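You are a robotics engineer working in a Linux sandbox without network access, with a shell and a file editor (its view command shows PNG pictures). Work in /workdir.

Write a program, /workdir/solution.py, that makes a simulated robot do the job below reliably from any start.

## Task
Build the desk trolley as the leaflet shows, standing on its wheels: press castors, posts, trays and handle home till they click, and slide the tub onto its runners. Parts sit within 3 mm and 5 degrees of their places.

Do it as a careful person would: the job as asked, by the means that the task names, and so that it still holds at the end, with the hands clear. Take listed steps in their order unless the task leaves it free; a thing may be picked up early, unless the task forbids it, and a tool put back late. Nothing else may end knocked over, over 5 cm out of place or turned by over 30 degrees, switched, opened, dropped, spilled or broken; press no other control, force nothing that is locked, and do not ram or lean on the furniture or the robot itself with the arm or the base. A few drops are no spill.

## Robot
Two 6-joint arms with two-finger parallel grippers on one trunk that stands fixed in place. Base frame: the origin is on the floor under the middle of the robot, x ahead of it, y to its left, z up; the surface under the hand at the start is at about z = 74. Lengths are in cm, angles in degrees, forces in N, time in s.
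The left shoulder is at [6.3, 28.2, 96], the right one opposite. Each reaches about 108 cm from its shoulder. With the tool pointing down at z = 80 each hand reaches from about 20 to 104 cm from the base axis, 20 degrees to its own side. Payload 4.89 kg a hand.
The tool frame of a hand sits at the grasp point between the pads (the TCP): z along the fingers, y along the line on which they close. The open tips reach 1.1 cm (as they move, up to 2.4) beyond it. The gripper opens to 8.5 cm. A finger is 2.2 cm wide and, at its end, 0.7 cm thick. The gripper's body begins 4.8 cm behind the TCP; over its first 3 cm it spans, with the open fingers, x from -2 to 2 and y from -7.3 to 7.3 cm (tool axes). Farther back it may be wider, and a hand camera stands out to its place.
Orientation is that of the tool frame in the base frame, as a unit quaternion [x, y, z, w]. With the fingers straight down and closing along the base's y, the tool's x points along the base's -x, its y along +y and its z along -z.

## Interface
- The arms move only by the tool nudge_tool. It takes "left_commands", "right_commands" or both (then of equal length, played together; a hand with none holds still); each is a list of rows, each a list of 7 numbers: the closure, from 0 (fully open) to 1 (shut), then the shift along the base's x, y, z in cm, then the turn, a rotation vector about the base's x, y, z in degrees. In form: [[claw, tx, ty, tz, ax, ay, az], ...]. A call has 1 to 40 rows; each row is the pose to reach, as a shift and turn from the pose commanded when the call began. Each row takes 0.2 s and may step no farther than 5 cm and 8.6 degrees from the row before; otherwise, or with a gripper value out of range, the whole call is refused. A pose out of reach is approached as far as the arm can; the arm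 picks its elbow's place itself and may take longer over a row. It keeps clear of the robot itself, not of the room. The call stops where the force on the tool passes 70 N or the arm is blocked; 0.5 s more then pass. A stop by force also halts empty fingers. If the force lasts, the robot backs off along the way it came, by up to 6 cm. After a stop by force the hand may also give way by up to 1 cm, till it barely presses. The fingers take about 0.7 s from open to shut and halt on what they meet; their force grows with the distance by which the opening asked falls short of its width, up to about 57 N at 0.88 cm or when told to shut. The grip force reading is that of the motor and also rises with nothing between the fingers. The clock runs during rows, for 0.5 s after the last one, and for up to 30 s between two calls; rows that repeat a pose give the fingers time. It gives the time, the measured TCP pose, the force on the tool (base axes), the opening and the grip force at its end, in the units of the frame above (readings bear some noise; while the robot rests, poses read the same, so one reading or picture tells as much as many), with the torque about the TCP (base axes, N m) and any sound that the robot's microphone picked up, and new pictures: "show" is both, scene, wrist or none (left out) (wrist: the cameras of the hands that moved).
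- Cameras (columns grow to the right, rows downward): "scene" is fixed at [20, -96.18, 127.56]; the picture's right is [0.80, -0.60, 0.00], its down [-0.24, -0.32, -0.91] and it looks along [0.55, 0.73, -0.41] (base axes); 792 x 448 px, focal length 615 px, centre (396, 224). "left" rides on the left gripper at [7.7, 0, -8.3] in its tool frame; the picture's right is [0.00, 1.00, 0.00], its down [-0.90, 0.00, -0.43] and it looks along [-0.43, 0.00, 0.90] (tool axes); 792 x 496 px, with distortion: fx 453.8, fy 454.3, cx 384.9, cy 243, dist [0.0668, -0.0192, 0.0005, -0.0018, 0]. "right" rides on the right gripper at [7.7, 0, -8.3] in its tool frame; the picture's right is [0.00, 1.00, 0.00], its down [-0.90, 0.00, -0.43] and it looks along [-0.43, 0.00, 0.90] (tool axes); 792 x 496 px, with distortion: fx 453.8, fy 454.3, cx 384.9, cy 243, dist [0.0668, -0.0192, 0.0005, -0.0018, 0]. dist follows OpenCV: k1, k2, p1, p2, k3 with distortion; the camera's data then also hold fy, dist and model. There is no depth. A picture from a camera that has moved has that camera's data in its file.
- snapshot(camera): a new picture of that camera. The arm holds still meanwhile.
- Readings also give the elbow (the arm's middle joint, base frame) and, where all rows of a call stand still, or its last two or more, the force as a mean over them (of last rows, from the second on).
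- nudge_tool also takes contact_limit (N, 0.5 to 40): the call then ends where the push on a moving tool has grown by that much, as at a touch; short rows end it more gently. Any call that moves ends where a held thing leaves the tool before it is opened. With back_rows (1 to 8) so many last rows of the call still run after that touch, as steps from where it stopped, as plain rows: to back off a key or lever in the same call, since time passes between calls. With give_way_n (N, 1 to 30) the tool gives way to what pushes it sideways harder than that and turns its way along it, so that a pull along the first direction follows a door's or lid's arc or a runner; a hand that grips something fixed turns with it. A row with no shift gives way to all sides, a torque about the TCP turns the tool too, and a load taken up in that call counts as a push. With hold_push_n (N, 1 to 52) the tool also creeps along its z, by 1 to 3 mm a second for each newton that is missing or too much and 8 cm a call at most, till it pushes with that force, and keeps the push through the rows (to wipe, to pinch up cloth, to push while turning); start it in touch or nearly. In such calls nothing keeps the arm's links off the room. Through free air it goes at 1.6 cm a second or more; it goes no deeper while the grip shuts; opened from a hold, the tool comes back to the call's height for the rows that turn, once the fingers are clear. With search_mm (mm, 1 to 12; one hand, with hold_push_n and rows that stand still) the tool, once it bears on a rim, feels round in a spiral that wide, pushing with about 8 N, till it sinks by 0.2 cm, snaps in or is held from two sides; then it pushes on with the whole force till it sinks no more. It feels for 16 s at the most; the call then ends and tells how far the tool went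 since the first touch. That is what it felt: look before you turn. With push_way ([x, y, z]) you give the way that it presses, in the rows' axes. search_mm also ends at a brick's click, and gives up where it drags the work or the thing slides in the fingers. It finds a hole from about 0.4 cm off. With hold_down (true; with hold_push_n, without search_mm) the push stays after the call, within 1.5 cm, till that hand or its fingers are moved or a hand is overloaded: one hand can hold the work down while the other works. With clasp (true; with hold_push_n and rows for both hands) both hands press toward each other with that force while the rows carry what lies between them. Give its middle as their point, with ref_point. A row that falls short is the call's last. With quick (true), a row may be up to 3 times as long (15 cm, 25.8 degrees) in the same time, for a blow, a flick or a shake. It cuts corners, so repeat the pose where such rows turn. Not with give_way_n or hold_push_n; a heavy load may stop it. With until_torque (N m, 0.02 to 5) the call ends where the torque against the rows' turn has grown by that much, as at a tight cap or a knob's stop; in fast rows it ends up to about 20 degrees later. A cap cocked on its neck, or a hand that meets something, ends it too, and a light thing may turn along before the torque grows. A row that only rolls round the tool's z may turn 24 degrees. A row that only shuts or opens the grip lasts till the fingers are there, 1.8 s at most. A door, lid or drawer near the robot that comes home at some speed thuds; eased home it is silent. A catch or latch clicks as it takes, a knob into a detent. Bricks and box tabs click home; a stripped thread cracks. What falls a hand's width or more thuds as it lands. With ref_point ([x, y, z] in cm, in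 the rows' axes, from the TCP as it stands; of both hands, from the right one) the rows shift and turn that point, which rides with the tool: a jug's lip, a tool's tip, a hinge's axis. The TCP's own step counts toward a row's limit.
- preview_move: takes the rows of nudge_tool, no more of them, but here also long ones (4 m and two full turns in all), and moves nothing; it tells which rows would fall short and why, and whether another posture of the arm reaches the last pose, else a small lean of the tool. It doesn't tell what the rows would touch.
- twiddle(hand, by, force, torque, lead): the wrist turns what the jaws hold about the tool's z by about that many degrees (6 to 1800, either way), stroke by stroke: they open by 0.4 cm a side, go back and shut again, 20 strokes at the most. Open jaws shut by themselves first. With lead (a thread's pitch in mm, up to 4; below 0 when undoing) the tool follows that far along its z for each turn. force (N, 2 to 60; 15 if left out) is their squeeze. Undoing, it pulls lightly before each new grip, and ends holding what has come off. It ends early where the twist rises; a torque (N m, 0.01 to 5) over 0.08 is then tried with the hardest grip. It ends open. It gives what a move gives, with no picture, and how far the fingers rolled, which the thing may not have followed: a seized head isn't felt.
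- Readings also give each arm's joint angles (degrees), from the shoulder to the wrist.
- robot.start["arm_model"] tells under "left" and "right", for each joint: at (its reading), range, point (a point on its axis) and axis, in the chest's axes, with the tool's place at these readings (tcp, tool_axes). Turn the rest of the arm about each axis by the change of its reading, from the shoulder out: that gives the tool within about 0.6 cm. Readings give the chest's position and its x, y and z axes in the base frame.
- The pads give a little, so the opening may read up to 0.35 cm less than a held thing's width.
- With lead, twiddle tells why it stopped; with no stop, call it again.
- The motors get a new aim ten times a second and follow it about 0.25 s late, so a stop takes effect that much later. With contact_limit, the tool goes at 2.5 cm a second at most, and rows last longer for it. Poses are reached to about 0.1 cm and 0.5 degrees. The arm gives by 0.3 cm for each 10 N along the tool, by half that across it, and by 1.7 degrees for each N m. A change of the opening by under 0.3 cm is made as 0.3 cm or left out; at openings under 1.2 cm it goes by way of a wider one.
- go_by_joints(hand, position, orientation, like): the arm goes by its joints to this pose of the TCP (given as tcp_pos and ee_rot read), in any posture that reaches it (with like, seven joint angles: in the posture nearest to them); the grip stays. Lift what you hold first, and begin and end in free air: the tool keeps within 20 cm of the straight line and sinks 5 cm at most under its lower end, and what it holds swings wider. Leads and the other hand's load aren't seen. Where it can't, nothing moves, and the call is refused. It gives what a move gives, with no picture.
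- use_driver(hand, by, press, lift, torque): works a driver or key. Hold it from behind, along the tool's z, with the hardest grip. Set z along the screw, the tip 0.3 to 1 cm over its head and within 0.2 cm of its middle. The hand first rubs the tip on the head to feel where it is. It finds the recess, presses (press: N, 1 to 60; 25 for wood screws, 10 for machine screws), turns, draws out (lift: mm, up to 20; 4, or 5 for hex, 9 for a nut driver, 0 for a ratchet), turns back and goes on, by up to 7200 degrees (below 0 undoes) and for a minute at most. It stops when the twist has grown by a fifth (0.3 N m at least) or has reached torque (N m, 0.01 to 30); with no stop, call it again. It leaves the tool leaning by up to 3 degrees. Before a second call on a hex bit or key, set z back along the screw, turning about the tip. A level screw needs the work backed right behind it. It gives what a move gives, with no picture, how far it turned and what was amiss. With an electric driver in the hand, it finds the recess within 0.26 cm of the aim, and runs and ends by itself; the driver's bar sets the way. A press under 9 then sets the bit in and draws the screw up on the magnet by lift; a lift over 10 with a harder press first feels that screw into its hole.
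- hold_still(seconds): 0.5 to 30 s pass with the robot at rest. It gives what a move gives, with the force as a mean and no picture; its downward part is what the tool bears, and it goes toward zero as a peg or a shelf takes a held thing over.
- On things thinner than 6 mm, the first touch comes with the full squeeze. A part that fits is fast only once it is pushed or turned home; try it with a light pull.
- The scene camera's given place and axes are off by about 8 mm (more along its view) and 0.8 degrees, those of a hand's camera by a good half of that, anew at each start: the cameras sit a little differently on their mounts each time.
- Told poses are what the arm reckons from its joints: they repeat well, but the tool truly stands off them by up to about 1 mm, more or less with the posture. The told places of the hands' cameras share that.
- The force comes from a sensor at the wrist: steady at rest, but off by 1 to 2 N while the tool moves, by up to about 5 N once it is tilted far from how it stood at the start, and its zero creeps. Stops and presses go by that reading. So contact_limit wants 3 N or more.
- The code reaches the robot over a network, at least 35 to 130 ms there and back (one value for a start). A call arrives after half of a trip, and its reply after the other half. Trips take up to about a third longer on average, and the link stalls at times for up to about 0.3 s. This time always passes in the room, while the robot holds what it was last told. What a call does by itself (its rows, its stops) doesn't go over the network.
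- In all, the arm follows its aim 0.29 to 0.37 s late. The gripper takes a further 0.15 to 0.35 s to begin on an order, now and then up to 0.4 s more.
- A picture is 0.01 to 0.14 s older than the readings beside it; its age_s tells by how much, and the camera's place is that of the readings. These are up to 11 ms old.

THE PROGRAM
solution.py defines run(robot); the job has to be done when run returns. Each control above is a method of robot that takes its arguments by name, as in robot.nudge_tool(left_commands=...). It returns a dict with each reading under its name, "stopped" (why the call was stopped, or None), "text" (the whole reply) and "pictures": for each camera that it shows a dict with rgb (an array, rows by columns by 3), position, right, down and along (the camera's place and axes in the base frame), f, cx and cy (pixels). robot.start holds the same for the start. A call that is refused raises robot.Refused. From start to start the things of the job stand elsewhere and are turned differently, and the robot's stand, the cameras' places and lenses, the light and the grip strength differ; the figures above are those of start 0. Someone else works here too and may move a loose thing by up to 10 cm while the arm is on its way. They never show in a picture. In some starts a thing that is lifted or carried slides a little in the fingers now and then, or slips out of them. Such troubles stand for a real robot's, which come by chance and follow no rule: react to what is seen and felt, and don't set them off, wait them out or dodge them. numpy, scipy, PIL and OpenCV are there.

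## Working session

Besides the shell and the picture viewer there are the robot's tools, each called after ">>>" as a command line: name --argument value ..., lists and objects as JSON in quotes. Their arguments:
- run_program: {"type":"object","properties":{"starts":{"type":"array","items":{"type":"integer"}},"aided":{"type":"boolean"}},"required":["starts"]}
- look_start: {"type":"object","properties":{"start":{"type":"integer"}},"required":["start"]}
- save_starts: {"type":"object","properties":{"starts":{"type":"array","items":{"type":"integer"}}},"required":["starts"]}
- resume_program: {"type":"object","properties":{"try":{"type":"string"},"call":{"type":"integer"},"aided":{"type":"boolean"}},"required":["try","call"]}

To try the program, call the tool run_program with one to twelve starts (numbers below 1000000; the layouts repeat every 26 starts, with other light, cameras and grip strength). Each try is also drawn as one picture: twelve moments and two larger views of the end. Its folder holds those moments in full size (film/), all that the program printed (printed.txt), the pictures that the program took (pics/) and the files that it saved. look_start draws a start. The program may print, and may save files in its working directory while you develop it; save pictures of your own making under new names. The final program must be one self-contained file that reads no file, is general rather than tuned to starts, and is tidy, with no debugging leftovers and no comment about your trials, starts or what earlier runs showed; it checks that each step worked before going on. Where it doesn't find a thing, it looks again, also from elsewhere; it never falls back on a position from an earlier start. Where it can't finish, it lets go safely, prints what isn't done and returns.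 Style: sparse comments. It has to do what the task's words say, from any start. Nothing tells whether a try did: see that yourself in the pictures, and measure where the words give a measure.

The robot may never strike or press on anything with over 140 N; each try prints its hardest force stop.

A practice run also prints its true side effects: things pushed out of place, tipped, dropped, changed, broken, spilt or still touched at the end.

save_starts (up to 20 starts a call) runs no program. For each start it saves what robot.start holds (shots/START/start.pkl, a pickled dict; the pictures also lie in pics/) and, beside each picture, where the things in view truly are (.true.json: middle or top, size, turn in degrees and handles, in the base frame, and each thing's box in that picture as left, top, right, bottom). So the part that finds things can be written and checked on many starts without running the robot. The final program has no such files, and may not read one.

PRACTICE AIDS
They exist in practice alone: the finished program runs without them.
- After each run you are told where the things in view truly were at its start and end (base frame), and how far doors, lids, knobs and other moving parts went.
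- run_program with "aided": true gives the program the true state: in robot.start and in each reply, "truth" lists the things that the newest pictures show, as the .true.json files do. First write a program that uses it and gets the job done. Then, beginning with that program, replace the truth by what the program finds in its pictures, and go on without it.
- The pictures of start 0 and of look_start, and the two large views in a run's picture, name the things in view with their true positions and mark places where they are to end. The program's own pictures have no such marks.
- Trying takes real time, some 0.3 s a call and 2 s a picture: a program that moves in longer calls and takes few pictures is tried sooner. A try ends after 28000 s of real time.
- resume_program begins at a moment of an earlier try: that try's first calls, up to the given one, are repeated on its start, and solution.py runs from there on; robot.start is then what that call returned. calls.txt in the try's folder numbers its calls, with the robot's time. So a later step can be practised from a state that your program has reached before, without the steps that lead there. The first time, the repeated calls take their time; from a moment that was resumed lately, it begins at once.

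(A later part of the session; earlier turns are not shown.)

```bash
cd /workdir; cat src/c_kin.py src/d_vision.py
```

```text
# ---------------------------------------------------------------- the arms' joints

SHOULDER = np.array([6.0, -42.0, 96.0])
UPPER_ARM, FOREARM, WRIST_SIDE, WRIST_LINK, TOOL_LENGTH = 42.5, 39.2, 13.4, 10.0, 24.2
JOINT_LOW = np.array([-165, -90, 14, -61, 12, -171.0])
JOINT_HIGH = np.array([165, 107, 159, 269, 165, 171.0])
LENS = pose(turn(Y, -25.4) @ turn(Z, 90), (7.68, 0, -8.29))


def mirrored(side, T):
    """The left arm is the right one's mirror image."""
    M = pose(MIRROR)
    return M @ T @ M if side > 0 else np.asarray(T)


def turns(k, degrees):
    c, s = np.cos(np.radians(degrees)), np.sin(np.radians(degrees))
    R = np.tile(np.eye(3), (len(c), 1, 1))
    i, j = (k + 1) % 3, (k + 2) % 3
    R[:, i, i], R[:, i, j], R[:, j, i], R[:, j, j] = c, -s, s, c
    return R


def joints(side, poses):
    """Joint angles for tool poses; a pose out of reach gives the stretched arm."""
    T = mirrored(side, np.asarray(poses))
    w = T[:, :3, 3] - TOOL_LENGTH * T[:, :3, 2] - SHOULDER
    rho = np.maximum(np.hypot(w[:, 0], w[:, 1]), WRIST_SIDE + 0.1)
    pan = np.degrees(np.arctan2(w[:, 1], w[:, 0]) - np.arcsin(WRIST_SIDE / rho))
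    M = turns(2, -pan) @ T[:, :3, :3] @ DOWN
    pitch = np.arctan2(M[:, 0, 2], M[:, 2, 2])
    r = np.sqrt(rho ** 2 - WRIST_SIDE ** 2) - WRIST_LINK * np.cos(pitch)
    z = w[:, 2] + WRIST_LINK * np.sin(pitch)
    elbow = np.arccos(np.clip((r * r + z * z - UPPER_ARM ** 2 - FOREARM ** 2) / (2 * UPPER_ARM * FOREARM), -1, 1))
    lift = np.arctan2(r, z) - np.arctan2(FOREARM * np.sin(elbow), UPPER_ARM + FOREARM * np.cos(elbow))
    rest = [lift, elbow, lift + elbow - pitch, np.arccos(np.clip(-M[:, 1, 2], -1, 1)),
            -np.arctan2(M[:, 1, 0], M[:, 1, 1])]
    return np.column_stack([pan, np.degrees(rest).T])


def leeway(q):
    """Degrees to the nearest joint limit; below 0 where the pose can't be had."""
    return np.minimum(q - JOINT_LOW, JOINT_HIGH - q).min(-1)


def skeleton(side, q):
    """Tool poses, and the points from the elbow to the wrist, for joint angles."""
    a, b = np.radians(q[:, 1]), np.radians(q[:, 1] + q[:, 2])
    pan, pitch = turns(2, q[:, 0]), turns(1, q[:, 1] + q[:, 2] - q[:, 3])
    elbow = UPPER_ARM * np.column_stack([np.sin(a), 0 * a, np.cos(a)])
    end = elbow + FOREARM * np.column_stack([np.sin(b), 0 * b, np.cos(b)])
    points = np.stack([elbow, end, end + WRIST_SIDE * Y, end + WRIST_SIDE * Y + WRIST_LINK * pitch[:, :, 0]], 1)
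    points = points @ pan.transpose(0, 2, 1) + SHOULDER
    T = np.tile(np.eye(4), (len(q), 1, 1))
    T[:, :3, :3] = pan @ pitch @ turns(0, 90 - q[:, 4]) @ DOWN @ turns(2, q[:, 5])
    T[:, :3, 3] = points[:, 3] + TOOL_LENGTH * T[:, :3, 2]
    return mirrored(side, T), points * (1, -side, 1)


def course(side, A, B, step):
    """Poses on a straight line from A to B, turning the way that the joints allow."""
    qa, qb = joints(side, [A, B])
    far, bent = apart(A, B)
    plain = bent < 25 and abs(qb[5] - qa[5]) < 120
    n = int(max(1, np.ceil(far / step), np.ceil(bent / 6.5)))
    while True:
        t = np.linspace(0, 1, n + 1)[:, None]
        T = skeleton(side, qa + (qb - qa) * t)[0]
        if plain:
            T[:, :3, :3] = Rotation.from_rotvec(t * np.radians(turn_vector(B[:3, :3] @ A[:3, :3].T))).as_matrix() @ A[:3, :3]
        T[:, :3, 3] = A[:3, 3] + (B[:3, 3] - A[:3, 3]) * t
        T[0], T[-1] = A, B
        worst = max(apart(*pair)[1] for pair in zip(T, T[1:]))
        if worst < 7:
            return T[1:]
        n = int(np.ceil(n * worst / 6.5))


def leaning(yaw, lean=0.0):
    """Tool axes with the fingers down, then leant toward yaw; the camera is on the other side."""
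    return turn(Z, yaw) @ turn(Y, -lean) @ DOWN


def sighting(point, distance, yaw, pitch, roll=0.0):
    """The tool pose whose camera has the point in view, clear of the fingers."""
    axes = turn(Z, yaw) @ turn(Y, -pitch) @ turn(Z, roll)
    R = axes @ turn(Y, 25.4 - 5) @ DOWN
    return pose(R, point + axes[:, 2] * distance - R @ LENS[:3, 3])

# ---------------------------------------------------------------- pictures

OTHER, BLUE, CREAM, WOOD, BLACK, GREY, HIDDEN = range(7)


class Camera:
    """What is known of one hand camera: its error on the mount, and its colour cast."""

    def __init__(self):
        self.error = np.eye(4)
        self.cast = None


def told_pose(picture):
    U, _, Vt = np.linalg.svd(np.column_stack([picture[k] for k in ("right", "down", "along")]))
    return pose(U @ Vt, picture["position"])


class View:
    """One picture, with what hides parts of it as (shape, pose) pairs."""

    def __init__(self, picture, camera, screens=()):
        self.camera, self.screens = camera, list(screens)
        self.told = told_pose(picture)
        self.f = np.array([picture["f"], picture.get("fy", picture["f"])])
        self.centre = np.array([picture["cx"], picture["cy"]])
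        self.dist = np.array(picture.get("dist", np.zeros(5)), float)
        rgb = np.asarray(picture["rgb"], np.float32)
        self.size = np.array(rgb.shape[1::-1])
        self.image = cv2.GaussianBlur(rgb, (0, 0), 0.7)
        self.label = self._classify(cv2.GaussianBlur(rgb, (0, 0), 1.0))
        self._masks, self._shown = {}, (None, None)

    def _classify(self, rgb):
        r, g, b = np.moveaxis(np.log(rgb + 4), 2, 0)
        warm, green, light = r - b, g - (r + b) / 2, rgb.mean(2)
        table = (warm < -0.35) & (np.abs(green) < 0.18) & (light > 35)
        if table.mean() > 0.08:
            self.camera.cast = np.median(warm[table]) + 0.63, np.median(green[table]) - 0.04
        cast = self.camera.cast or (0.0, 0.0)
        warm, green = warm - cast[0], green - cast[1]
        level = np.median(light[table]) if table.mean() > 0.08 else np.percentile(light, 60)
        label = np.full(light.shape, OTHER, np.uint8)
        plain = np.abs(green - 0.05) < 0.2
        label[plain & (np.abs(warm) < 0.33)] = GREY
        label[plain & (warm < -0.3)] = BLUE
        label[(warm > 0.1) & (warm < 0.62) & (green > 0.19 * warm) & (green < 0.3)] = CREAM
        label[(warm > 0.42) & (green <= 0.19 * warm) & (green > -0.1)] = WOOD
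        label[(light < 0.62 * level) & (np.abs(warm + 0.02) < 0.26) & (np.abs(green) < 0.11)] = BLACK
        return label

    @property
    def T(self):
        return self.told @ self.camera.error

    @property
    def eye(self):
        return self.T[:3, 3]

    def mask(self, colours):
        if colours not in self._masks:
            self._masks[colours] = cv2.GaussianBlur(np.isin(self.label, colours).astype(np.float32), (0, 0), 1.2)
        return self._masks[colours]

    def project(self, P):
        back = inv(self.T).astype(P.dtype)
        x, y, depth = back[:3, :3] @ P.T + back[:3, 3:]
        depth = np.maximum(depth, 1e-3)
        x, y = (x / depth).clip(-1.5, 1.5), (y / depth).clip(-1.5, 1.5)
        r2 = x * x + y * y
        (k1, k2, p1, p2, k3), (fx, fy), (cx, cy) = self.dist.tolist(), self.f.tolist(), self.centre.tolist()
        near = np.minimum(r2, 1.6)
        gain = 1 + near * (k1 + near * (k2 + near * k3)) + 2 * p1 * y + 2 * p2 * x
        return np.column_stack([(x * gain + p2 * r2) * fx + cx, (y * gain + p1 * r2) * fy + cy])

    def rays(self, uv):
        K = np.array([[self.f[0], 0, self.centre[0]], [0, self.f[1], self.centre[1]], [0, 0, 1]])
        xy = cv2.undistortPoints(np.array(uv, float).reshape(-1, 1, 2), K, self.dist).reshape(-1, 2)
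        return np.column_stack([xy, np.ones(len(xy))]) @ self.T[:3, :3].T

    def on_plane(self, uv, z):
        d = self.rays(uv)
        return self.eye + d * ((z - self.eye[2]) / d[:, 2:])

    def within(self, uv, margin=3):
        u, v = uv.T
        return (u > margin) & (v > margin) & (u < self.size[0] - 1 - margin) & (v < self.size[1] - 1 - margin)

    def shown(self):
        """The labels, with the hands blanked out."""
        if self._shown[0] is not self.camera.error:
            w, h = self.size // 8
            ends = self.eye + 70 * self.rays(np.mgrid[:h, :w][::-1].reshape(2, -1).T * 8 + 3.5)
            hidden = np.zeros(len(ends), bool)
            for shape, T in self.screens:
                hidden |= shape.hides(apply(inv(T), self.eye), apply(inv(T), ends), 0.3)
            hidden = np.kron(hidden.reshape(h, w), np.ones((8, 8), bool))
            label = self.label.copy()
            label[:8 * h, :8 * w][hidden] = HIDDEN
            self._shown = self.camera.error, label
        return self._shown[1]

    def sees(self, P, others=()):
        seen = self.within(self.project(P))
        for shape, T in self.screens + list(others):
            back = inv(T)
            seen[seen] = ~shape.hides(apply(back, self.eye), apply(back, P[seen]))
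        return seen


def sample(image, uv):
    shape = uv.shape[:-1]
    uv = uv.reshape(-1, 2).astype(np.float32)
    uv = np.concatenate([uv, np.zeros((-len(uv) % 1000 or 1000 * (len(uv) == 0), 2), np.float32)])
    out = cv2.remap(image, uv.reshape(-1, 1000, 2), None, cv2.INTER_LINEAR, borderMode=cv2.BORDER_REPLICATE)
    return out.reshape(len(uv), -1)[:int(np.prod(shape))].reshape(shape + image.shape[2:])


def match_edges(view, shape, T, reach, colours=None, others=()):
    """Pairs the shape's edges with the picture's. With colours, only its outline against that mask."""
    eye = apply(inv(T), view.eye)
    P, along, weight = shape.edges(eye, max(0.12, np.linalg.norm(eye) / 90))
    seen = view.sees(apply(T, P), others)
    P, along, weight = P[seen], along[seen], weight[seen]
    side = unit(np.cross(along, P - eye))
    if colours:
        near = [shape.hides(eye, eye + 3 * (P + 0.12 * k * side - eye)) for k in (-1, 1)]
        side = side * np.where(near[0], 1, -1)[:, None]
        P, along, side, weight = (k[near[0] != near[1]] for k in (P, along, side, np.ones(len(P))))
    W = apply(T, P)
    uv = view.project(W)
    tangent = unit(view.project(apply(T, P + 0.01 * along)) - uv)
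    normal = tangent[:, ::-1] * (1, -1)
    normal *= np.where(((view.project(apply(T, P + 0.01 * side)) - uv) * normal).sum(1) < 0, -1, 1)[:, None]
    s = np.arange(-reach - 1.5, reach + 1.75, 0.5)
    spots = uv[:, None] + s[:, None] * normal[:, None]
    image = view.mask(colours) if colours else view.image
    profile = sum(sample(image, spots + k * tangent[:, None]) for k in (-1.3, 0, 1.3)) / 3
    slope = profile[:, :-4] - profile[:, 4:]
    if colours:
        slope = slope / 0.2
    else:
        slope = np.linalg.norm(slope, axis=2) / (4 + 0.03 * profile[:, 2:-2].mean(2))
    s = s[3:-3]
    before, peak, after = slope[:, :-2], slope[:, 1:-1], slope[:, 2:]
    score = np.where((peak >= before) & (peak > after) & (peak > 1), np.sqrt(np.clip(peak, 0, 8)), 0)
    best = (score * np.exp(-0.7 * (s / reach) ** 2)).argmax(1)
    pick = np.arange(len(P)), best
    found = score[pick] > 0
    offset = s[best] + 0.25 * (after - before)[pick] / np.maximum((2 * peak - before - after)[pick], 1e-6)
    strength = np.where(found, np.clip(peak[pick] / 3, 0, 1), 0)
    return P, normal, (uv * normal).sum(1) + np.where(found, offset, 0), weight, strength


class Fit:
    """A shape whose pose is sought. spread holds its leeway: shifts (cm), then turns (degrees), in axes."""

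    def __init__(self, shape, T, spread, colours=(CREAM,), axes=None, pivot=(0, 0, 0)):
        self.shape, self.T, self.colours, self.pivot = shape, T.copy(), colours, np.array(pivot, float)
        axes = np.eye(3) if axes is None else axes
        scale = np.concatenate([spread[:3], np.radians(spread[3:])])
        self.basis = np.kron(np.eye(2), axes) * scale
        self.gone = np.zeros(6)
        self.score, self.count, self.error = 0.0, 0, np.full(6, np.inf)

    def step(self, x):
        move = self.basis @ x
        self.T = shifted(swung(self.T, cv2.Rodrigues(move[3:])[0], apply(self.T, self.pivot)), move[:3])
        self.gone += x


COARSE = ((16, True), (10, True), (6, True), (4, False), (3, False), (2, False), (2, False))
NEAR = COARSE[1:]
FINE = COARSE[3:]


def adjust(views, fits, plan=COARSE, cameras=(), others=()):
    """Moves the fits, and the given cameras on their mounts, till the edges agree with the views."""
    bodies = list(fits) + list(cameras)
    n = 6 * len(bodies)
    for reach, outline in plan:
        pairs = []
        for view in views:
            for k, fit in enumerate(fits):
                if view in getattr(fit, "views", views):
                    rest = list(others) + [(f.shape, f.T) for f in fits if f is not fit and view in getattr(f, "views", views)]
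                    pairs.append((view, k) + match_edges(view, fit.shape, fit.T, reach,
                                                         fit.colours if outline else None, rest))
        for sweep in range(3):
            H = np.eye(n)
            g = -np.concatenate([b.gone for b in bodies])
            tally = np.zeros((len(fits), 2))
            for view, k, P, normal, target, weight, strength in pairs:
                fit, R = fits[k], view.T[:3, :3]
                W = apply(fit.T, P)
                miss = target - (view.project(W) * normal).sum(1)
                Q = (W - view.eye) @ R
                dQ = normal * view.f / Q[:, 2:]
                dQ = np.column_stack([dQ, -(dQ * Q[:, :2]).sum(1) / Q[:, 2]])
                dW = dQ @ R.T
                J = np.zeros((len(P), n))
                J[:, 6 * k:6 * k + 6] = np.hstack([dW, np.cross(W - apply(fit.T, fit.pivot), dW)]) @ fit.basis
                for j, mount in enumerate(cameras, len(fits)):
                    if mount.camera is view.camera:
                        J[:, 6 * j:6 * j + 6] = -np.hstack([dQ, np.cross(Q, dQ)]) @ mount.basis
                width = max(0.7, reach * 0.4 / (1 + 0.5 * sweep))
                w = weight * strength / (1 + (miss / width) ** 2) ** 2 / (2.0 * width) ** 2
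                H += J.T @ (J * w[:, None])
                g += J.T @ (w * miss)
                tally[k] += (weight * (strength > 0) * np.exp(-(miss / 1.5) ** 2)).sum(), weight.sum()
            x = np.linalg.solve(H, g)
            for j, body in enumerate(bodies):
                body.step(x[6 * j:6 * j + 6])
    spread = np.linalg.inv(H)
    for k, fit in enumerate(fits):
        fit.score, fit.count = tally[k, 0] / (tally[k, 1] + 5), tally[k, 0]
        fit.error = np.sqrt(np.diag(fit.basis @ spread[6 * k:6 * k + 6, 6 * k:6 * k + 6] @ fit.basis.T))
    return fits[0]


class Mount:
    """A camera's place on its mount, as something to adjust."""

    def __init__(self, camera):
        self.camera = camera
        self.basis = np.diag([0.6, 0.6, 1.0] + [np.radians(0.7)] * 3)
        self.gone = np.zeros(6)

    def step(self, x):
        move = self.basis @ x
        self.camera.error = self.camera.error @ pose(cv2.Rodrigues(move[3:])[0], move[:3])
        self.gone += x
```

```bash
cd /workdir; cat src/e_parts.py src/f_robot.py
```

```text
# ---------------------------------------------------------------- the parts

CORNERS = np.array([(9.2, 5.7, 0), (9.2, -5.7, 0), (-9.2, -5.7, 0), (-9.2, 5.7, 0)])
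WALL_X, WALL_Y, WALL, RIM, FLOOR = 10.34, 6.85, 0.64, 2.6, 0.55
STUB, RUNNER = 1.32, 1.1
STEM, WHEEL, WHEEL_WIDTH = 1.1, 1.425, 2.68
AXLE = np.array([0.885, 0, 2.34])
POST, SPIGOT, TIER = 8.55, 1.15, 10.11
WHEELS_HIGH = STUB + AXLE[2] + WHEEL
BAR = np.array([2.37, 0, 4.71])
TUB_RIM, TUB_WALL, TUB_HANGS = 3.6, 5.87, 0.55


def tray_shape(kind):
    """A tray, open side up, from the middle of its underside."""
    s = Shape().box((-WALL_X, -WALL_Y + 0.3, 0), (WALL_X, WALL_Y - 0.3, FLOOR), 0)
    for k in (-1, 1):
        s.box((k * WALL_X, -4.6, 0), (k * (WALL_X - WALL), 4.6, RIM - 0.05), 0)
        s.box((-8.1, k * WALL_Y, 0), (8.1, k * (WALL_Y - WALL), RIM - 0.05), 0)
        for inset, z, weight in ((0, 0, 1), (0, RIM - 0.05, 1), (WALL, RIM - 0.05, 1), (WALL, FLOOR, 0.3)):
            s.line((k * (WALL_X - inset), -4.2, z), (k * (WALL_X - inset), 4.2, z), weight)
            s.line((-7.7, k * (WALL_Y - inset), z), (7.7, k * (WALL_Y - inset), z), weight)
        if kind == "top":
            s.box((k * 7.1, -6.2, 0), (k * 6.8, 6.2, -RUNNER), 0.5)
            s.box((k * 6.8, -6.2, -0.8), (k * 5.98, 6.2, -RUNNER), 0.5)
    for c in CORNERS:
        s.rod(c, c + RIM * Z, 1.43)
        if kind != "top" or c[0] > 0:
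            s.ring(c + RIM * Z, Z, 0.8, 3)
        if kind == "base":
            s.rod(c, c - STUB * Z, 0.82, caps=(0.3, 1)).ring(c - STUB * Z, Z, 0.384, 3)
        else:
            s.ring(c, Z, 1.0, 2)
    return s


@functools.cache
def castor_shape():
    """From the seat of its collar, with the stem toward -z."""
    s = Shape().rod(-STEM * Z, 0 * Z, 0.38, caps=(1, 0)).rod(0 * Z, 0.34 * Z, 0.735)
    s.rod(0.34 * Z, 1.3 * Z, 0.69, caps=(0, 0), r_end=0.6)
    s.rod(AXLE - 1.33 * Y, AXLE + 1.33 * Y, WHEEL, caps=(1.5, 1.5))
    s.rod((0.92, -1.32, 2.22), (0.92, 1.32, 2.22), 1.52, caps=(0.3, 0.3))
    return s.ring(AXLE - 1.33 * Y, Y, 0.956, 2).ring(AXLE + 1.33 * Y, Y, 0.956, 2)


@functools.cache
def post_shape():
    """From its shoulder, with the spigot toward -z."""
    return Shape().rod(0 * Z, POST * Z, 1.0, caps=(1, 2)).rod(-SPIGOT * Z, 0 * Z, 0.8, caps=(1, 0)).ring(POST * Z, Z, 0.8, 2)


LEG = np.array([(0, 5.7, 1.1), (0, 5.7, 2.19), (1.41, 5.7, 3.99), (2.13, 5.26, 4.53), (2.37, 4.44, 4.71)])


@functools.cache
def handle_shape():
    """From between the seats of its collars, with the pegs toward -z, leaning toward +x."""
    s = Shape().rod(LEG[-1], LEG[-1] @ MIRROR, 0.8, caps=(0, 0))
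    for leg in (LEG, LEG @ MIRROR):
        seat = leg[0] * (1, 1, 0)
        s.rod(seat, leg[0], 1.02, caps=(1, 0.5)).rod(seat - 1.13 * Z, seat, 0.8, caps=(1, 0))
        for a, b in zip(leg, leg[1:]):
            s.rod(a, b, 0.8, caps=(0, 0))
    return s


@functools.cache
def tub_shape():
    """From the middle of its underside; the flanges toward +-x ride on the runners."""
    s = Shape().box((-5.5, -5.5, 0), (5.5, 5.5, 0.2), 0)
    for k in (-1, 1):
        s.box((k * 6.61, -6.2, TUB_RIM - 0.17), (k * 5.68, 6.2, TUB_RIM), 0)
        s.box((-6.61, k * 6.2, TUB_RIM - 0.17), (6.61, k * 5.63, TUB_RIM), 0)
        s.box((k * 5.8, -5.4, 0.1), (k * 5.6, 5.4, TUB_RIM - 0.2), 0)
        s.box((-5.45, k * 5.8, 0.1), (5.45, k * 5.55, TUB_RIM - 0.2), 0)
        for x, y, z in ((6.61, 6.2, TUB_RIM), (6.61, 6.2, TUB_RIM - 0.17), (5.68, 5.63, TUB_RIM)):
            s.line((k * x, -y, z), (k * x, y, z)).line((-x, k * y, z), (x, k * y, z))
    return s


def fingertip(width):
    """How far the tips reach beyond the TCP at this opening."""
    return 2.35 - 5.7 * (1 - np.sqrt(1 - (max(width / 2 - 0.55, 0) / 5.7) ** 2))


@functools.cache
def hand_shape(width, camera=True):
    s, tip, gap = Shape(), fingertip(width), width / 2
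    for k in (-1, 1):
        s.box((-1.1, k * gap, tip - 3.75), (1.1, k * (gap + 0.7), tip))
        s.box((-0.7, k * (gap + 0.5), tip - 3.75), (0.7, k * (gap + 1.35), tip - 0.6))
        s.box((-1.4, k * (gap + 0.1), tip - 5.6), (1.4, k * (gap + 2.8), tip - 3.7))
        s.rod((0, k * (gap + 2.0), tip - 4.8), (0, k * (4.9 + 0.08 * width), -7.2 - 0.25 * width), 1.2)
        s.rod((0, k * (gap + 0.9), tip - 5.0), (0, k * 1.3, -8), 1.1)
    s.box((-2, -4.2, -10.5), (2, 4.2, -4.9)).rod(-22 * Z, -10 * Z, 4.0).box((-5.4, -1.7, -12), (-2.9, 1.7, -8.2))
    if camera:
        s.box((6.0, -1.9, -11.7), (10.1, 1.9, -7.8)).rod((3.5, 0, -12.3), (7.5, 0, -10.3), 0.9)
    return s


@functools.cache
def hand_balls(width):
    return hand_shape(width).balls()


class Thing:
    def __init__(self, name, shape, T=None, colours=(CREAM,)):
        self.name, self.T, self.colours = name, T, colours
        self.reshape(shape)

    def reshape(self, shape):
        self.shape, self.bounds = shape, shape.bounds()
        self.crate = Shape().box(*self.bounds, 0)

    @property
    def body(self):
        return self.shape, self.T

    @property
    def middle(self):
        return apply(self.T, (self.bounds[0] + self.bounds[1]) / 2)

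    def corners(self, grow=0.0):
        return apply(self.T, list(itertools.product(*zip(self.bounds[0] - grow, self.bounds[1] + grow))))

    def fit(self, spread, **more):
        return Fit(self.shape, self.T, spread, self.colours, **more)

    def distance(self, P, within=np.inf):
        """Signed distances; those beyond within are only bounded from below."""
        P = apply(inv(self.T), P)
        d = np.maximum(self.bounds[0] - P, P - self.bounds[1]).max(-1)
        near = d < within
        if near.any():
            d[near] = self.shape.distance(P[near])
        return d
# ---------------------------------------------------------------- moving

OPEN = 8.5


class Slipped(Trouble):
    """The held part has left the fingers."""


class Arm:
    def __init__(self, name):
        self.name, self.side = name, 1 if name == "left" else -1
        self.camera = Camera()
        self.claw, self.aim = 0.0, None
        self.load, self.hold, self.load_width = None, None, 0.0

    def read(self, reply):
        get = lambda key: reply[self.name + "_" + key]
        self.T = pose(Rotation.from_quat(get("ee_rot")).as_matrix(), get("tcp_pos"))
        self.force, self.width = np.array(get("ft_force")), float(get("grip_width"))
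        if self.load:
            self.load.T = self.T @ self.hold

    @property
    def gap(self):
        return round(max(self.width, 0.0), 1)

    def bearing(self, point):
        return heading(point - SHOULDER * (1, -self.side, 1))

    def reaches(self, poses):
        return leeway(joints(self.side, poses)) >= 0

    def things(self, T=None):
        """The hand and the forearm as things in the other arm's way."""
        T = self.T if T is None else T
        points = skeleton(self.side, joints(self.side, [T]))[1][0]
        links = Shape()
            links.rod(a - 4.5 * unit(b - a), b + 4.5 * unit(b - a), 5.0)
        return [Thing("hand", hand_shape(self.gap), T), Thing("forearm", links, np.eye(4))]


class Mover:
    """The two arms among the things on the table."""

    def __init__(self, robot):
        self.robot = robot
        self.left, self.right = self.arms = [Arm(name) for name in HANDS]
        self.things = []
        self.snapped = False
        self.random = np.random.default_rng(1)
        self.read(robot.start)
        for arm in self.arms:
            arm.aim = arm.T

    def other(self, arm):
        return self.right if arm is self.left else self.left

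    def read(self, reply):
        for arm in self.arms:
            arm.read(reply)
        self.snapped |= any(line.startswith("heard") and ("snap" in line or "click" in line)
                            for line in reply["text"].split("\n"))
        return reply["stopped"]

    def look(self, arm):
        picture = self.robot.snapshot(camera=arm.name)["pictures"][arm.name]
        other = self.other(arm)
        screens = [(hand_shape(arm.gap, False), arm.T)] + [thing.body for thing in other.things()]
        return View(picture, arm.camera, screens)

    def follow(self, arm, poses, **options):
        """Runs through the poses; gives the reason if it was stopped."""
        poses = list(poses)
        while poses:
            rows = []
            for T in poses[:40]:
                row = np.concatenate([[arm.claw], T[:3, 3] - arm.aim[:3, 3], turn_vector(T[:3, :3] @ arm.aim[:3, :3].T)])
                if rows and (np.linalg.norm(row[4:] - rows[-1][4:]) > 8.4 or np.linalg.norm(row[4:]) > 150):
                    break
                rows.append(row)
            stopped = self.read(self.robot.nudge_tool(**{arm.name + "_commands": np.array(rows).tolist()}, **options))
            arm.aim, poses = (arm.T, []) if stopped else (poses[len(rows) - 1], poses[len(rows):])
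            if arm.load and arm.width < arm.load_width - 0.45 and arm.claw == 1:
                name, arm.load = arm.load.name, None
                raise Slipped(f"the {name} slipped out of the fingers")
            if stopped:
                return stopped

    def slide(self, arm, T, step=3.0, touch=None):
        """Straight to T. With touch, only till the push has grown by so much; tells whether it got there."""
        options = {"contact_limit": touch} if touch else {}
        for _ in range(3):
            stopped = self.follow(arm, [*course(arm.side, arm.aim, T, step), T], **options)
            if not stopped or "left the tool" not in stopped:
                break
        return not stopped

    def shift(self, arm, by, step=3.0, touch=None):
        return self.slide(arm, shifted(arm.aim, by), step, touch)

    def relax(self, arm):
        """Takes the push off without moving."""
        self.slide(arm, arm.T)

    def spread(self, arm, width):
        claw = float(np.clip(1 - width / OPEN, 0, 1))
        if claw != arm.claw:
            arm.claw = claw
            for _ in range(4):
                before = arm.width
                self.follow(arm, [arm.aim] * 3)
                if abs(arm.width - before) < 0.05 or abs(arm.width - width) < 0.15:
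                    break

    def grip(self, arm, thing, width, tolerance=0.25):
        """Shuts the fingers, and takes the thing as held if they halt at its width."""
        self.spread(arm, 0)
        if abs(arm.width - width) > tolerance:
            return False
        arm.load, arm.hold, arm.load_width = thing, inv(arm.T) @ thing.T, arm.width
        return True

    def release(self, arm, width):
        arm.load = None
        self.spread(arm, width)

    def clearance(self, arm, poses, width=None, skip=(), load=None, extra=(), care=3.0):
        """How near the arm with its load comes to anything, for each pose; -99 where it can't be had."""
        poses = np.asarray(poses)
        q = joints(arm.side, poses)
        result = np.where(leeway(q) >= 0, care, -99.0)
        good = result > 0
        if not good.any():
            return result
        balls = hand_balls(arm.gap if width is None else width)
        thing, hold = load or (arm.load, arm.hold)
        if thing:
            held = thing.shape.balls(0.5)
            balls = np.vstack([balls, np.column_stack([apply(hold, held[:, :3]), held[:, 3]])])
        P = balls[:, :3] @ poses[good, :3, :3].transpose(0, 2, 1) + poses[good, None, :3, 3]
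        links = np.array([[.5, .5, 0, 0], [.25, .75, 0, 0], [0, 1, 0, 0], [0, .5, .5, 0], [0, 0, 1, 0], [0, 0, 0, 1]])
        P = np.concatenate([P, links @ skeleton(arm.side, q[good])[1]], 1)
        r = np.concatenate([balls[:, 3], np.full(len(links), 6.5)])
        lo, hi = (P - r[:, None]).min(1), (P + r[:, None]).max(1)
        least = np.full(len(P), care)
        other = self.other(arm)
        for body in self.things + list(extra) + ([] if other in skip else other.things()):
            if body is not thing and body not in skip and body.T is not None:
                corners = body.corners()
                near = ((lo < corners.max(0) + care) & (hi > corners.min(0) - care)).all(1)
                if near.any():
                    least[near] = np.minimum(least[near], (body.distance(P[near], r + care) - r).min(1))
        result[good] = least
        return result

    def drawn_in(self, arm, T):
        """The pose moved toward the shoulder till it is in reach."""
        toward = unit((SHOULDER * (1, -arm.side, 1) - T[:3, 3]) * (1, 1, 0))
        poses = [shifted(T, toward * d) for d in range(0, 40, 2)]
        return poses[int(np.argmax(arm.reaches(poses)))]

    def routes(self, arm, A, B):
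        yield [B]
        high = max(A[2, 3], B[2, 3])
        for rise in (0, 4, 8, 13, 19, 26, 34):
            up, over = (self.drawn_in(arm, shifted(T, (high + rise - T[2, 3]) * Z)) for T in (A, B))
            yield [up, over, B]
        middle = course(arm.side, A, B, 4.0)
        for k in range(120):
            T = middle[self.random.integers(len(middle))]
            via = shifted(T, self.random.uniform((-30, -20, -5), (10, 20, 25)))
            back = [shifted(T, 5 * Z - 5 * T[:3, 2]) for T in (A, B)]
            yield [back[0], via, back[1], B] if k % 2 else [via, B]

    def travel(self, arm, goal, skip=()):
        """To goal through free air."""
        start = arm.aim
        ends = self.clearance(arm, [start, goal], skip=skip)
        if ends[1] < 0:
            raise Trouble("a pose is out of reach or not free")
        best = (-np.inf, None)
        for stops in self.routes(arm, start, goal):
            stops = [b for a, b in zip([start] + stops, stops) if apart(a, b) > (0.01, 0) or b is goal]
            path = np.concatenate([course(arm.side, a, b, 2.0) for a, b in zip([start] + stops, stops)])
            q = joints(arm.side, [start, *path])
            if np.abs(np.diff(q, axis=0)).max() > 25 or leeway(q).min() < min(leeway(q)[0], 0) - 2:
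                continue
            near = [np.linalg.norm(path[:, :3, 3] - T[:3, 3], axis=1) for T in (start, goal)]
            wanted = np.minimum(2.0, np.minimum(*(min(c, 2.0) - 0.25 + 0.12 * d for c, d in zip(ends, near))))
            room = self.clearance(arm, path, skip=skip)
            margin = (np.where(room < -90, 2.0, room) - wanted).min()
            if margin > best[0] and room[room > -90].min() > min(ends[0] - 0.1, 0.3):
                best = margin, stops
            if best[0] >= 0:
                break
        if best[1] is None:
            raise Trouble("there is no free way for the arm")
        for T in best[1]:
            if not self.slide(arm, T, 3.0 if arm.load else 4.5):
                raise Trouble("the arm met something on its way")
        self.settle(arm, goal)

    def settle(self, arm, goal):
        """In free air: makes up for whatever the arm has fallen short by."""
        for _ in range(2):
            far, bent = apart(arm.T, goal)
            if far < 0.25 and bent < 1.0:
                return
            self.read(self.robot.hold_still(seconds=0.5))
            if apart(arm.T, goal) > (0.25, 0) or apart(arm.T, goal)[1] > 1.0:
                arm.aim = arm.T
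                self.slide(arm, goal)

    def park(self, arm):
        for z in (104, 112, 120):
            T = pose(leaning(-10 * arm.side, 10), (46, 44 * arm.side, z))
            if self.clearance(arm, [T])[0] > 2:
                return self.travel(arm, T)
```

```bash
cd /workdir; cat src/g_find.py src/h_look.py; cat dev/rec.py dev/s2.py; cat tmp/sv.py tmp/t4.py
```

```text
# ---------------------------------------------------------------- finding things

CELL = 0.4
PLAN = np.moveaxis(np.mgrid[44:128:CELL, -88:66:CELL], 0, -1)


def share(views, P, colours, ignore=(), known=()):
    """For each point: in how many views it has one of the colours, and in how many it can be judged."""
    points = P.reshape(-1, 3).astype(np.float32)
    hits, seen = np.zeros((2, len(points)), np.float32)
    among = lambda kinds: np.isin(np.arange(HIDDEN + 1), kinds)
    for view in views:
        uv = view.project(points)
        inside = np.nonzero(view.within(uv))[0]
        u, v = np.rint(uv[inside]).astype(int).T
        label = view.shown()[v, u]
        for thing in known:
            outline = view.project(thing.corners(0.2))
            lo, hi = outline.min(0), outline.max(0)
            k = np.nonzero(among(thing.colours)[label] & (u > lo[0]) & (u < hi[0]) & (v > lo[1]) & (v < hi[1]))[0]
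            if len(k):
                eye, Q = apply(inv(thing.T), view.eye), apply(inv(thing.T), points[inside[k]])
                depth = np.where(among(colours)[label[k]], 3, 1)[:, None]
                label[k[thing.crate.hides(eye, eye + depth * (Q - eye), 0.2)]] = HIDDEN
        hits[inside] += among(colours)[label]
        seen[inside] += ~among((HIDDEN, *ignore))[label]
    return hits.reshape(P.shape[:-1]), seen.reshape(P.shape[:-1])


def level(height):
    return np.dstack([PLAN, np.full(PLAN.shape[:2], TABLE + height)])


def solidity(views, P, colours, ignore=(), known=()):
    hits, seen = share(views, P, colours, ignore, known)
    return (hits / (seen + 0.4)) ** 2


def open_table(fixed):
    """The cells of the plan where a loose part can be."""
    points = level(0).reshape(-1, 3)
    free = fixed[0].distance(points - 4 * Z) < -0.5
    for thing in fixed[1:]:
        if thing.name == "leaflet":
            free &= thing.distance(points + Z) > 0.3
            free &= (np.abs(apply(inv(thing.T), points)[:, 1]) > thing.bounds[1][1]) | (points[:, 0] < thing.T[0, 3] + 3)
    return free.reshape(PLAN.shape[:2])


def disc(radius):
    n = int(radius / CELL)
    kernel = (np.hypot(*np.mgrid[-n:n + 1, -n:n + 1]) * CELL <= radius).astype(np.float32)
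    return kernel / kernel.sum()


def peaks(values, least, spacing, most):
    values, found = values.copy(), []
    while len(found) < most and values.max() > least:
        found.append(PLAN[np.unravel_index(values.argmax(), values.shape)])
        values[np.linalg.norm(PLAN - found[-1], axis=2) < spacing] = 0
    return found


def find_rectangles(views, size, height, colours, most, known=(), ignore=(BLACK,)):
    """Poses on the table at which a rectangle of that colour stands out from what is around it."""
    hits, seen = share(views, level(height), colours, ignore, known)
    grey = share(views, level(height), (GREY,), known=known)[0]
    inside, around = (2 * hits - seen) / (seen + 0.1), (seen - 2 * (hits + grey)) / (seen + 0.1)
    n = int((np.hypot(*size) / 2 + 2.5) / CELL)
    grid = np.moveaxis(np.mgrid[-n:n + 1, -n:n + 1], 0, -1) * CELL
    yaws, scores = np.arange(0, 180, 5), []
    for yaw in yaws:
        out = (np.abs(grid @ turn(Z, yaw)[:2, :2]) - np.array(size) / 2).max(2)
        kernels = [k.astype(np.float32) / k.sum() for k in ((out < 0) & (out > -3.5), (out > 0.3) & (out < 2))]
        scores.append(cv2.filter2D(inside, -1, kernels[0]) + cv2.filter2D(around, -1, kernels[1]))
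    best, way = np.max(scores, 0), np.argmax(scores, 0)
    return [flat(*xy, TABLE, yaws[way[tuple(np.rint((xy - PLAN[0, 0]) / CELL).astype(int))]])
            for xy in peaks(best, 0.75, min(size), most)]


@functools.lru_cache(4096)
def depth_along(shape, up):
    return shape.bounds(across(up).T)[0][2]


def lowest(shape, R):
    return depth_along(shape, tuple(R[2].round(3)))


def resting(shape, T, height=0.0):
    return pose(T[:3, :3], (*T[:2, 3], TABLE + height - lowest(shape, T[:3, :3])))


def best_views(views, thing, most, others=()):
    """The views that show most of the thing, and largest."""
    P = apply(thing.T, thing.shape.balls(0.8)[:, :3])
    worth = [view.sees(P, others).mean() ** 2 / np.linalg.norm(view.eye - thing.middle) for view in views]
    return [views[k] for k in np.argsort(worth)[::-1][:most] if worth[k] > 0.1 * max(worth)]


def best_fit(views, thing, poses, spread, others=(), most=3):
    """Fits the thing from each of the poses, and gives the fit that agrees best with the views."""
    thing = Thing(thing.name, thing.shape, poses[0], thing.colours)
    views = best_views(views, thing, most, others)
    pivot = (thing.bounds[0] + thing.bounds[1]) / 2
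    fits = [Fit(thing.shape, T, spread, thing.colours, pivot=pivot) for T in poses]
    return max((adjust(views, [fit], COARSE, others=others) for fit in fits if views), key=lambda fit: fit.score,
               default=fits[0])


def search(views, thing, points, xy, radius, rotations, heights, most, known):
    """Resting poses near xy that put the thing's points where the views have its colour."""
    size, middle = 0.3, points.mean(0)
    half = radius + np.linalg.norm(points - middle, axis=1).max() + 2 * size
    corner = np.array([xy[0] - half, xy[1] - half, TABLE])
    turned = (points - middle) @ rotations.transpose(0, 2, 1)
    lift = np.array([-lowest(thing.shape, R) + R[2] @ middle for R in rotations])
    turned[:, :, 2] += lift[:, None]
    count = np.ceil(np.array([2 * half, 2 * half, turned[:, :, 2].max() + max(heights)]) / size).astype(int) + 2
    voxels = corner + size * np.moveaxis(np.indices(count), 0, -1)
    views = sorted(views, key=lambda view: -view.sees(voxels[::9, ::9, 4].reshape(-1, 3)).mean())[:7]
    solid = gaussian_filter(solidity(views, voxels, thing.colours, (), known), 0.8).ravel()
    steps = np.arange(-int(radius / size), int(radius / size) + 1, 1 + (radius > 2))
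    shifts = np.array(list(itertools.product(steps, steps, np.rint(np.array(heights) / size).astype(int))))
    strides = np.array([count[1] * count[2], count[2], 1])
    found = []
    for R, up, cells in zip(rotations, lift, np.rint((turned + (half, half, 0)) / size).astype(int) @ strides):
        scores = solid[cells + (shifts @ strides)[:, None]].sum(1)
        found.append((scores.max(), pose(R, (*xy, TABLE + up) + size * shifts[scores.argmax()] - R @ middle)))
    chosen = []
    for _, T in sorted(found, key=lambda pair: -pair[0])[:150]:
        if len(chosen) < most and all(apart(T, other)[1] > 28 for other in chosen):
            chosen.append(T)
    return chosen


LYING = [0.6, 0.6, 0.02, 0.05, 0.05, 4]
UPRIGHT = [0.4, 0.4, 0.02, 0.05, 0.05, 0.01]
LOOSE = [0.6, 0.6, 0.4, 8, 8, 8]
UPSIDE_DOWN = pose(turn(X, 180))


def find_table(views):
    """The table top as far as it is blue, and the leaflet that stands on it."""
    blue = solidity(views, level(0), (BLUE,), (BLACK,)) > 0.4
    blue = cv2.morphologyEx(blue.astype(np.uint8), cv2.MORPH_OPEN, np.ones((5, 5), np.uint8)) > 0
    if blue.sum() * CELL ** 2 < 1000:
        raise Trouble("the table is not in view")
    edge = np.median(PLAN[blue.argmax(0), 0, 0][blue.any(0)]) - CELL / 2
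    right, left = np.percentile(PLAN[blue][:, 1], (0.3, 99.7))
    back = np.percentile(PLAN[blue][:, 0], 99)
    table = Thing("table", Shape().box((edge, right, TABLE - 8), (back, left, TABLE), 0), np.eye(4), ())
    grey = (solidity(views, level(0), (GREY,), (BLACK,)) > 0.4) & (table.distance(level(-4).reshape(-1, 3)) < -3.5).reshape(blue.shape)
    grey = cv2.morphologyEx(grey.astype(np.uint8), cv2.MORPH_OPEN, np.ones((3, 3), np.uint8))
    _, parts, stats, _ = cv2.connectedComponentsWithStats(grey)
    if len(stats) < 2 or stats[1:, 4].max() * CELL ** 2 < 150:
        return [table]
    board = parts == 1 + stats[1:, 4].argmax()
    x, y = PLAN[board.argmax(0), 0, 0][board.any(0)], PLAN[0, board.any(0), 1]
    foot = x < np.percentile(x, 20) + 4
    for limit in (1.5, 0.8, 0.8):
        line = np.polyfit(y[foot], x[foot], 1)
        foot = np.abs(x - np.polyval(line, y)) < max(limit, np.percentile(np.abs(x - np.polyval(line, y)), 30))
    ends = y[foot].min(), y[foot].max()
    T = flat(np.polyval(line, np.mean(ends)), np.mean(ends), TABLE, -np.degrees(np.arctan(line[0]))) @ pose(turn(Y, 28))
    wide = max(np.ptp(ends), 43) / 2 + 0.5
    return [table, Thing("leaflet", Shape().box((-0.2, -wide, -1), (14, wide, 33), 0), T, (GREY, CREAM, BLACK))]


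def tray_poses(tray, T):
    ends = [T, T @ flat(0, 0, 0, 180)][:1 + (tray.name == "top")]
    return [resting(tray.shape, T @ side) for T in ends for side in (np.eye(4), UPSIDE_DOWN)]


def find_trays(views, trays, known=(), most_views=3):
    """Gives each tray the outline that it fits best."""
    spots = find_rectangles(views, (20.9, 13.9), 2.2, (CREAM,), len(trays) + 1, known)
    others = [thing.body for thing in known]
    fits = [[best_fit(views, tray, tray_poses(tray, T), LYING, others, most_views) for T in spots] for tray in trays]
    for choice in sorted(itertools.permutations(range(len(spots)), len(trays)),
                         key=lambda choice: -sum(row[k].score for row, k in zip(fits, choice)))[:1]:
        return [row[k] for row, k in zip(fits, choice)]
    return []


def find_tub(views, tub, known):
    fits = [best_fit(views, tub, [resting(tub.shape, T @ flat(0, 0, 0, yaw) @ side) for yaw in (0, 90)
                                  for side in (np.eye(4), UPSIDE_DOWN)], LYING, [thing.body for thing in known])
            for T in find_rectangles(views, (12.6, 12.6), 3.5, (CREAM,), 2, known)]
    return max(fits, key=lambda fit: fit.score, default=None)


BLOCKS = ((20.0, 10.4, 1.8), (11.5, 11.1, 1.6), (15.5, 5.0, 1.8))


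def find_blocks(views, known):
    """The wooden holders that the small parts came in."""
    blocks = []
    for x, y, z in BLOCKS:
        shape = Shape().box((-x / 2, -y / 2, 0), (x / 2, y / 2, z))
        for T in find_rectangles(views, (x, y), z, (WOOD,), 1, blocks, (BLACK, CREAM)):
            block = Thing("holder", shape, T, (WOOD,))
            block.T = best_fit(views, block, [T, T @ flat(0, 0, 0, 90)][:1 + (x < 1.3 * y)], LYING,
                               [thing.body for thing in known], 5).T
            blocks.append(block)
    return blocks


def find_standing_posts(views, known, free):
    solid = np.minimum.reduce([solidity(views, level(z), (CREAM,), (BLACK,), known) for z in (3.5, 6.5, 9.5)])
    solid = free * solid * (1.2 - solidity(views, level(12), (CREAM,)))
    fits = []
    for xy in peaks(cv2.filter2D(solid, -1, disc(0.9)), 0.25, 2.2, 12):
        post = Thing("post", post_shape(), flat(*xy, TABLE + BLOCKS[0][2], 0))
        fits.append(best_fit(views, post, [post.T], UPRIGHT, [thing.body for thing in known], 4))
    found = []
    for fit in sorted(fits, key=lambda fit: -fit.score):
        if fit.score > 0.4 and all(apart(fit.T, other.T)[0] > 2.5 for other in found):
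            found.append(Thing("post", post_shape(), fit.T))
    return found


def spun(axes, step):
    return np.array([turn(Z, yaw) @ R for yaw in range(0, 360, step) for R in axes])


HALF_HANDLE = np.array([(0, 5.7, -0.7), (0, 5.7, 0.2), *LEG, (2.37, 2.8, 4.71), (2.37, 0.9, 4.71)])
SEARCHES = {
    "handle": (np.vstack([HALF_HANDLE, HALF_HANDLE @ MIRROR]),
               spun([turn(X, roll) @ turn(Y, tilt) for tilt in range(-135, 91, 15) for roll in (-14, 0, 14)], 10)),
    "post": (np.arange(-0.7, 8.3, 0.8)[:, None] * Z, spun([turn(Y, tilt) for tilt in (70, 90, 110)], 10)),
    "castor": (np.array([AXLE + side * Y + turn(Y, a) @ (1.2 * X) for side in (-1.1, 1.1) for a in range(0, 360, 45)]
                        + [z * Z for z in (-0.9, -0.6, -0.3, 0, 0.3, 0.7)] * 2),
               spun([turn(Y, 52.3)] + [turn(X, tilt) for tilt in (-90, -66, 66, 90)], 15))}


def fit_loose(views, thing, xy, radius, known):
    """The pose of a small part that lies near xy, on the table or on something low."""
    points, rotations = SEARCHES[thing.name]
    poses = search(views, thing, points, xy, radius, rotations, (0, 0.9, 1.7, 2.6), 5, known)
    return best_fit(views, thing, poses, LOOSE, [other.body for other in known], 4)


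def find_slender(views, thing, known, free):
    """The handle, or a post that lies about."""
    solid = free * np.maximum.reduce([solidity(views, level(z), (CREAM,), (), known) for z in (0.9, 2.2, 3.6, 6.3)])
    fits = []
    for xy in peaks(cv2.filter2D((solid > 0.4) * solid, -1, disc(6)), 0.03, 8, 3):
        fits.append(fit_loose(views, thing, xy, 3.6, known))
        if fits[-1].score > 0.55:
            break
    return max(fits, key=lambda fit: fit.score, default=None)


def find_castors(views, known, free, most):
    solid = [solidity(views, level(z), (BLACK, GREY), (), known) for z in (1.6, 3.3, 4.3)]
    solid = free * np.maximum.reduce([cv2.filter2D(k, -1, disc(1.3)) for k in solid])
    found = []
    for xy in peaks(solid, 0.2, 2.6, most + 3):
        if len(found) < most and all(math.dist(xy, apply(other.T, AXLE)[:2]) > 2.2 for other in found):
            castor = Thing("castor", castor_shape(), colours=(BLACK, GREY))
            fit = fit_loose(views, castor, xy, 1.3, known)
            castor.T = fit.T
            if fit.score > 0.4 and all(math.dist(apply(fit.T, AXLE), apply(other.T, AXLE)) > 2.3 for other in found):
                found.append(castor)
    return found
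# ---------------------------------------------------------------- taking stock

class Looker(Mover):
    """Keeps track of where the parts are."""

    def __init__(self, robot):
        super().__init__(robot)
        self.base, self.shelf, self.top = self.trays = [Thing(kind, tray_shape(kind)) for kind in ("base", "shelf", "top")]
        self.tub, self.handle = Thing("tub", tub_shape()), Thing("handle", handle_shape())
        self.posts, self.castors, self.fixed = [], [], []
        self.table = None

    def sweep(self, height=0.0):
        """Pictures of the whole table from above."""
        views = []
        for arm, ys in ((self.right, (-8, -32, -56)), (self.left, (-6, 14, 34))):
            self.park(self.other(arm))
            for x, y, pitch in [(70, y, 4) for y in ys] + [(97, y, 24) for y in ys[::-1]]:
                point = np.array([x, y, TABLE])
                T = self.drawn_in(arm, sighting(point, 44 + height, 0.5 * arm.bearing(point), pitch))
                if self.clearance(arm, [T])[0] > 1.5:
                    self.travel(arm, T)
                    views.append(self.look(arm))
        return views

    def circle(self, arm, point):
        """Pictures of one spot from many sides, with the hand rolled both ways."""
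        views = []
        for distance, yaw, pitch, roll in ((30, 0, 15, 0), (29, 0, 20, 85), (27, 40, 42, 0), (23, 0, 40, 0),
                                           (27, -40, 42, 0), (29, 0, 20, -85), (25, 0, 0, 0)):
            poses = [sighting(point, distance + back, arm.bearing(point) + yaw, pitch + more, roll)
                     for back in (0, 4, 8) for more in (0, 8, 16, 24)]
            free = self.clearance(arm, poses) > 1.5
            if free.any():
                self.travel(arm, poses[int(free.argmax())])
                views.append(self.look(arm))
        return views

    def calibrate(self):
        """Finds how the hand cameras sit on their mounts, from pictures of the trays."""
        room = Thing("room", Shape().box((45, -95, 60), (130, 70, 86), 0).box((96, -50, 60), (130, 35, 102), 0), np.eye(4))
        self.things = [room]
        for height in (0, 5, -4):
            wide = self.sweep(height)
            found = find_trays(wide, self.trays, most_views=1)
            if found:
                break
        else:
            raise Trouble("the three trays are not in view")
        for tray, fit in zip(self.trays, found):
            tray.T = fit.T
        room.reshape(Shape().box((45, -95, 60), (130, 70, 85), 0))
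        self.things = [room] + find_table(wide)[1:]
        close = []
        for arm in (self.left, self.right):
            self.park(self.other(arm))
            close += self.circle(arm, self.base.middle)
        self.align_cameras(wide, close)
        return wide + close

    def align_cameras(self, wide, close):
        mounts = [Mount(arm.camera) for arm in self.arms]
        fits = [tray.fit([1, 1, 0.02, 0.05, 0.05, 3]) for tray in self.trays]
        for fit, tray in zip(fits, self.trays):
            fit.views = wide + close if tray is self.base else best_views(wide, tray, 4)
        adjust(wide + close, fits, ((30, True), (22, True)) + COARSE + FINE[2:], mounts)
        for fit, tray in zip(fits, self.trays):
            tray.T = fit.T
        if fits[0].score < 0.5:
            raise Trouble("the cameras don't agree on the base")
import pickle
PICS=[]
_look=Mover.look
def look(self,arm):
    class Spy:
        def __init__(s,r): s.r=r
        def snapshot(s,camera):
            r=s.r.snapshot(camera=camera); p=dict(r['pictures'][camera]); p['rgb']=cv2.imencode('.png',p['rgb'])[1]
            PICS.append(dict(pic=p,cam=camera,T={a.name:a.T for a in self.arms},w={a.name:a.width for a in self.arms},err=arm.camera.error)); return r
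    r=self.robot; self.robot=Spy(r)
    try: return _look(self,arm)
    finally: self.robot=r
Mover.look=look
def run(robot):
    m=Looker(robot)
    try: vs=m.calibrate(); print(len(vs),[(a.camera.error[:3,3].round(2).tolist(),turn_vector(a.camera.error[:3,:3]).round(2).tolist()) for a in m.arms],m.base.T[:2,3].round(2))
    finally: pickle.dump(PICS,open('pics.pkl','wb'))
from dv import *
load_src('abcdefgh',globals())
def views(run,name='pics.pkl'):
    cams={h:Camera() for h in HANDS}; out=[]
    for d in pickle.load(open(f'/workdir/runs/{run}/{name}','rb')):
        p=dict(d['pic']); p['rgb']=cv2.imdecode(p['rgb'],1); h=d['cam']; o='left' if h=='right' else 'right'
        out.append(View(p,cams[h],[(hand_shape(round(d['w'][h],1),False),d['T'][h]),(hand_shape(round(d['w'][o],1)),d['T'][o])]))
        cams[h].error=d.get('err',np.eye(4)); out[-1].tools=d['T']; out[-1].hand=h
    return out,cams
def rgb(v): return np.clip(v.image[::-1,::-1,::-1],0,255).astype(np.uint8)
def lab(v): return PAL[v.label][::-1,::-1]
import time
def P4(T): return '(%.2f %.2f %.2f y%.1f t%.1f)'%(*T[:3,3],heading(T[:3,0]),angle(T[:3,2],Z))

from truth import truth
def stock(run):
    vs,c=views(run); m=Looker.__new__(Looker)
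    m.base,m.shelf,m.top=m.trays=[Thing(k,tray_shape(k)) for k in ('base','shelf','top')]
    m.arms=[Arm(h) for h in HANDS]
    for a in m.arms: a.camera=c[a.name]; a.camera.error=np.eye(4)
    for t,f in zip(m.trays,find_trays(vs[:12],m.trays,most_views=1)): t.T=f.T
    m.align_cameras(vs[:12],vs[12:26]); return m,vs[:26]
def tr(s,name): return [(t['centre'],t['yaw'],t['tilt']) for t in truth(s) if name in t['name']]
from sv import *
ims=[]
for s in (0,2,3):
    t=time.time(); m,vs=stock(f'032_start{s}'); T=lambda: round(time.time()-t,1); print('==',s,T()); w=vs[:12]
    fx=find_table(w); free=open_table(fx); print([(f.bounds[1],P4(f.T)) for f in fx],T())
    known=list(m.trays)+fx[1:]; tub=Thing('tub',tub_shape()); f=find_tub(w,tub,known); tub.T=f.T; print('tub',P4(f.T),f.score,T()); known.append(tub)
    ps=find_standing_posts(w,known,free); print(len(ps),T()); known+=ps
    bl=find_blocks(w,known); print([P4(b.T) for b in bl],T()); known+=bl
    h=Thing('handle',handle_shape()); f=find_slender(vs,h,known,free); h.T=f.T; print('handle',P4(f.T),f.score,tr(s,'handle'),T()); known.append(h)
    cs=find_castors(vs,known,free,4); print([P4(c.T) for c in cs],T())
    print(tr(s,'castor'))
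    for k in (1,3,7): ims.append(overlay(vs[k],[k.body for k in known+cs if k.name!='leaflet'],1,0.15,flip=True))
mont(ims,3,'a.png',0.85)
```

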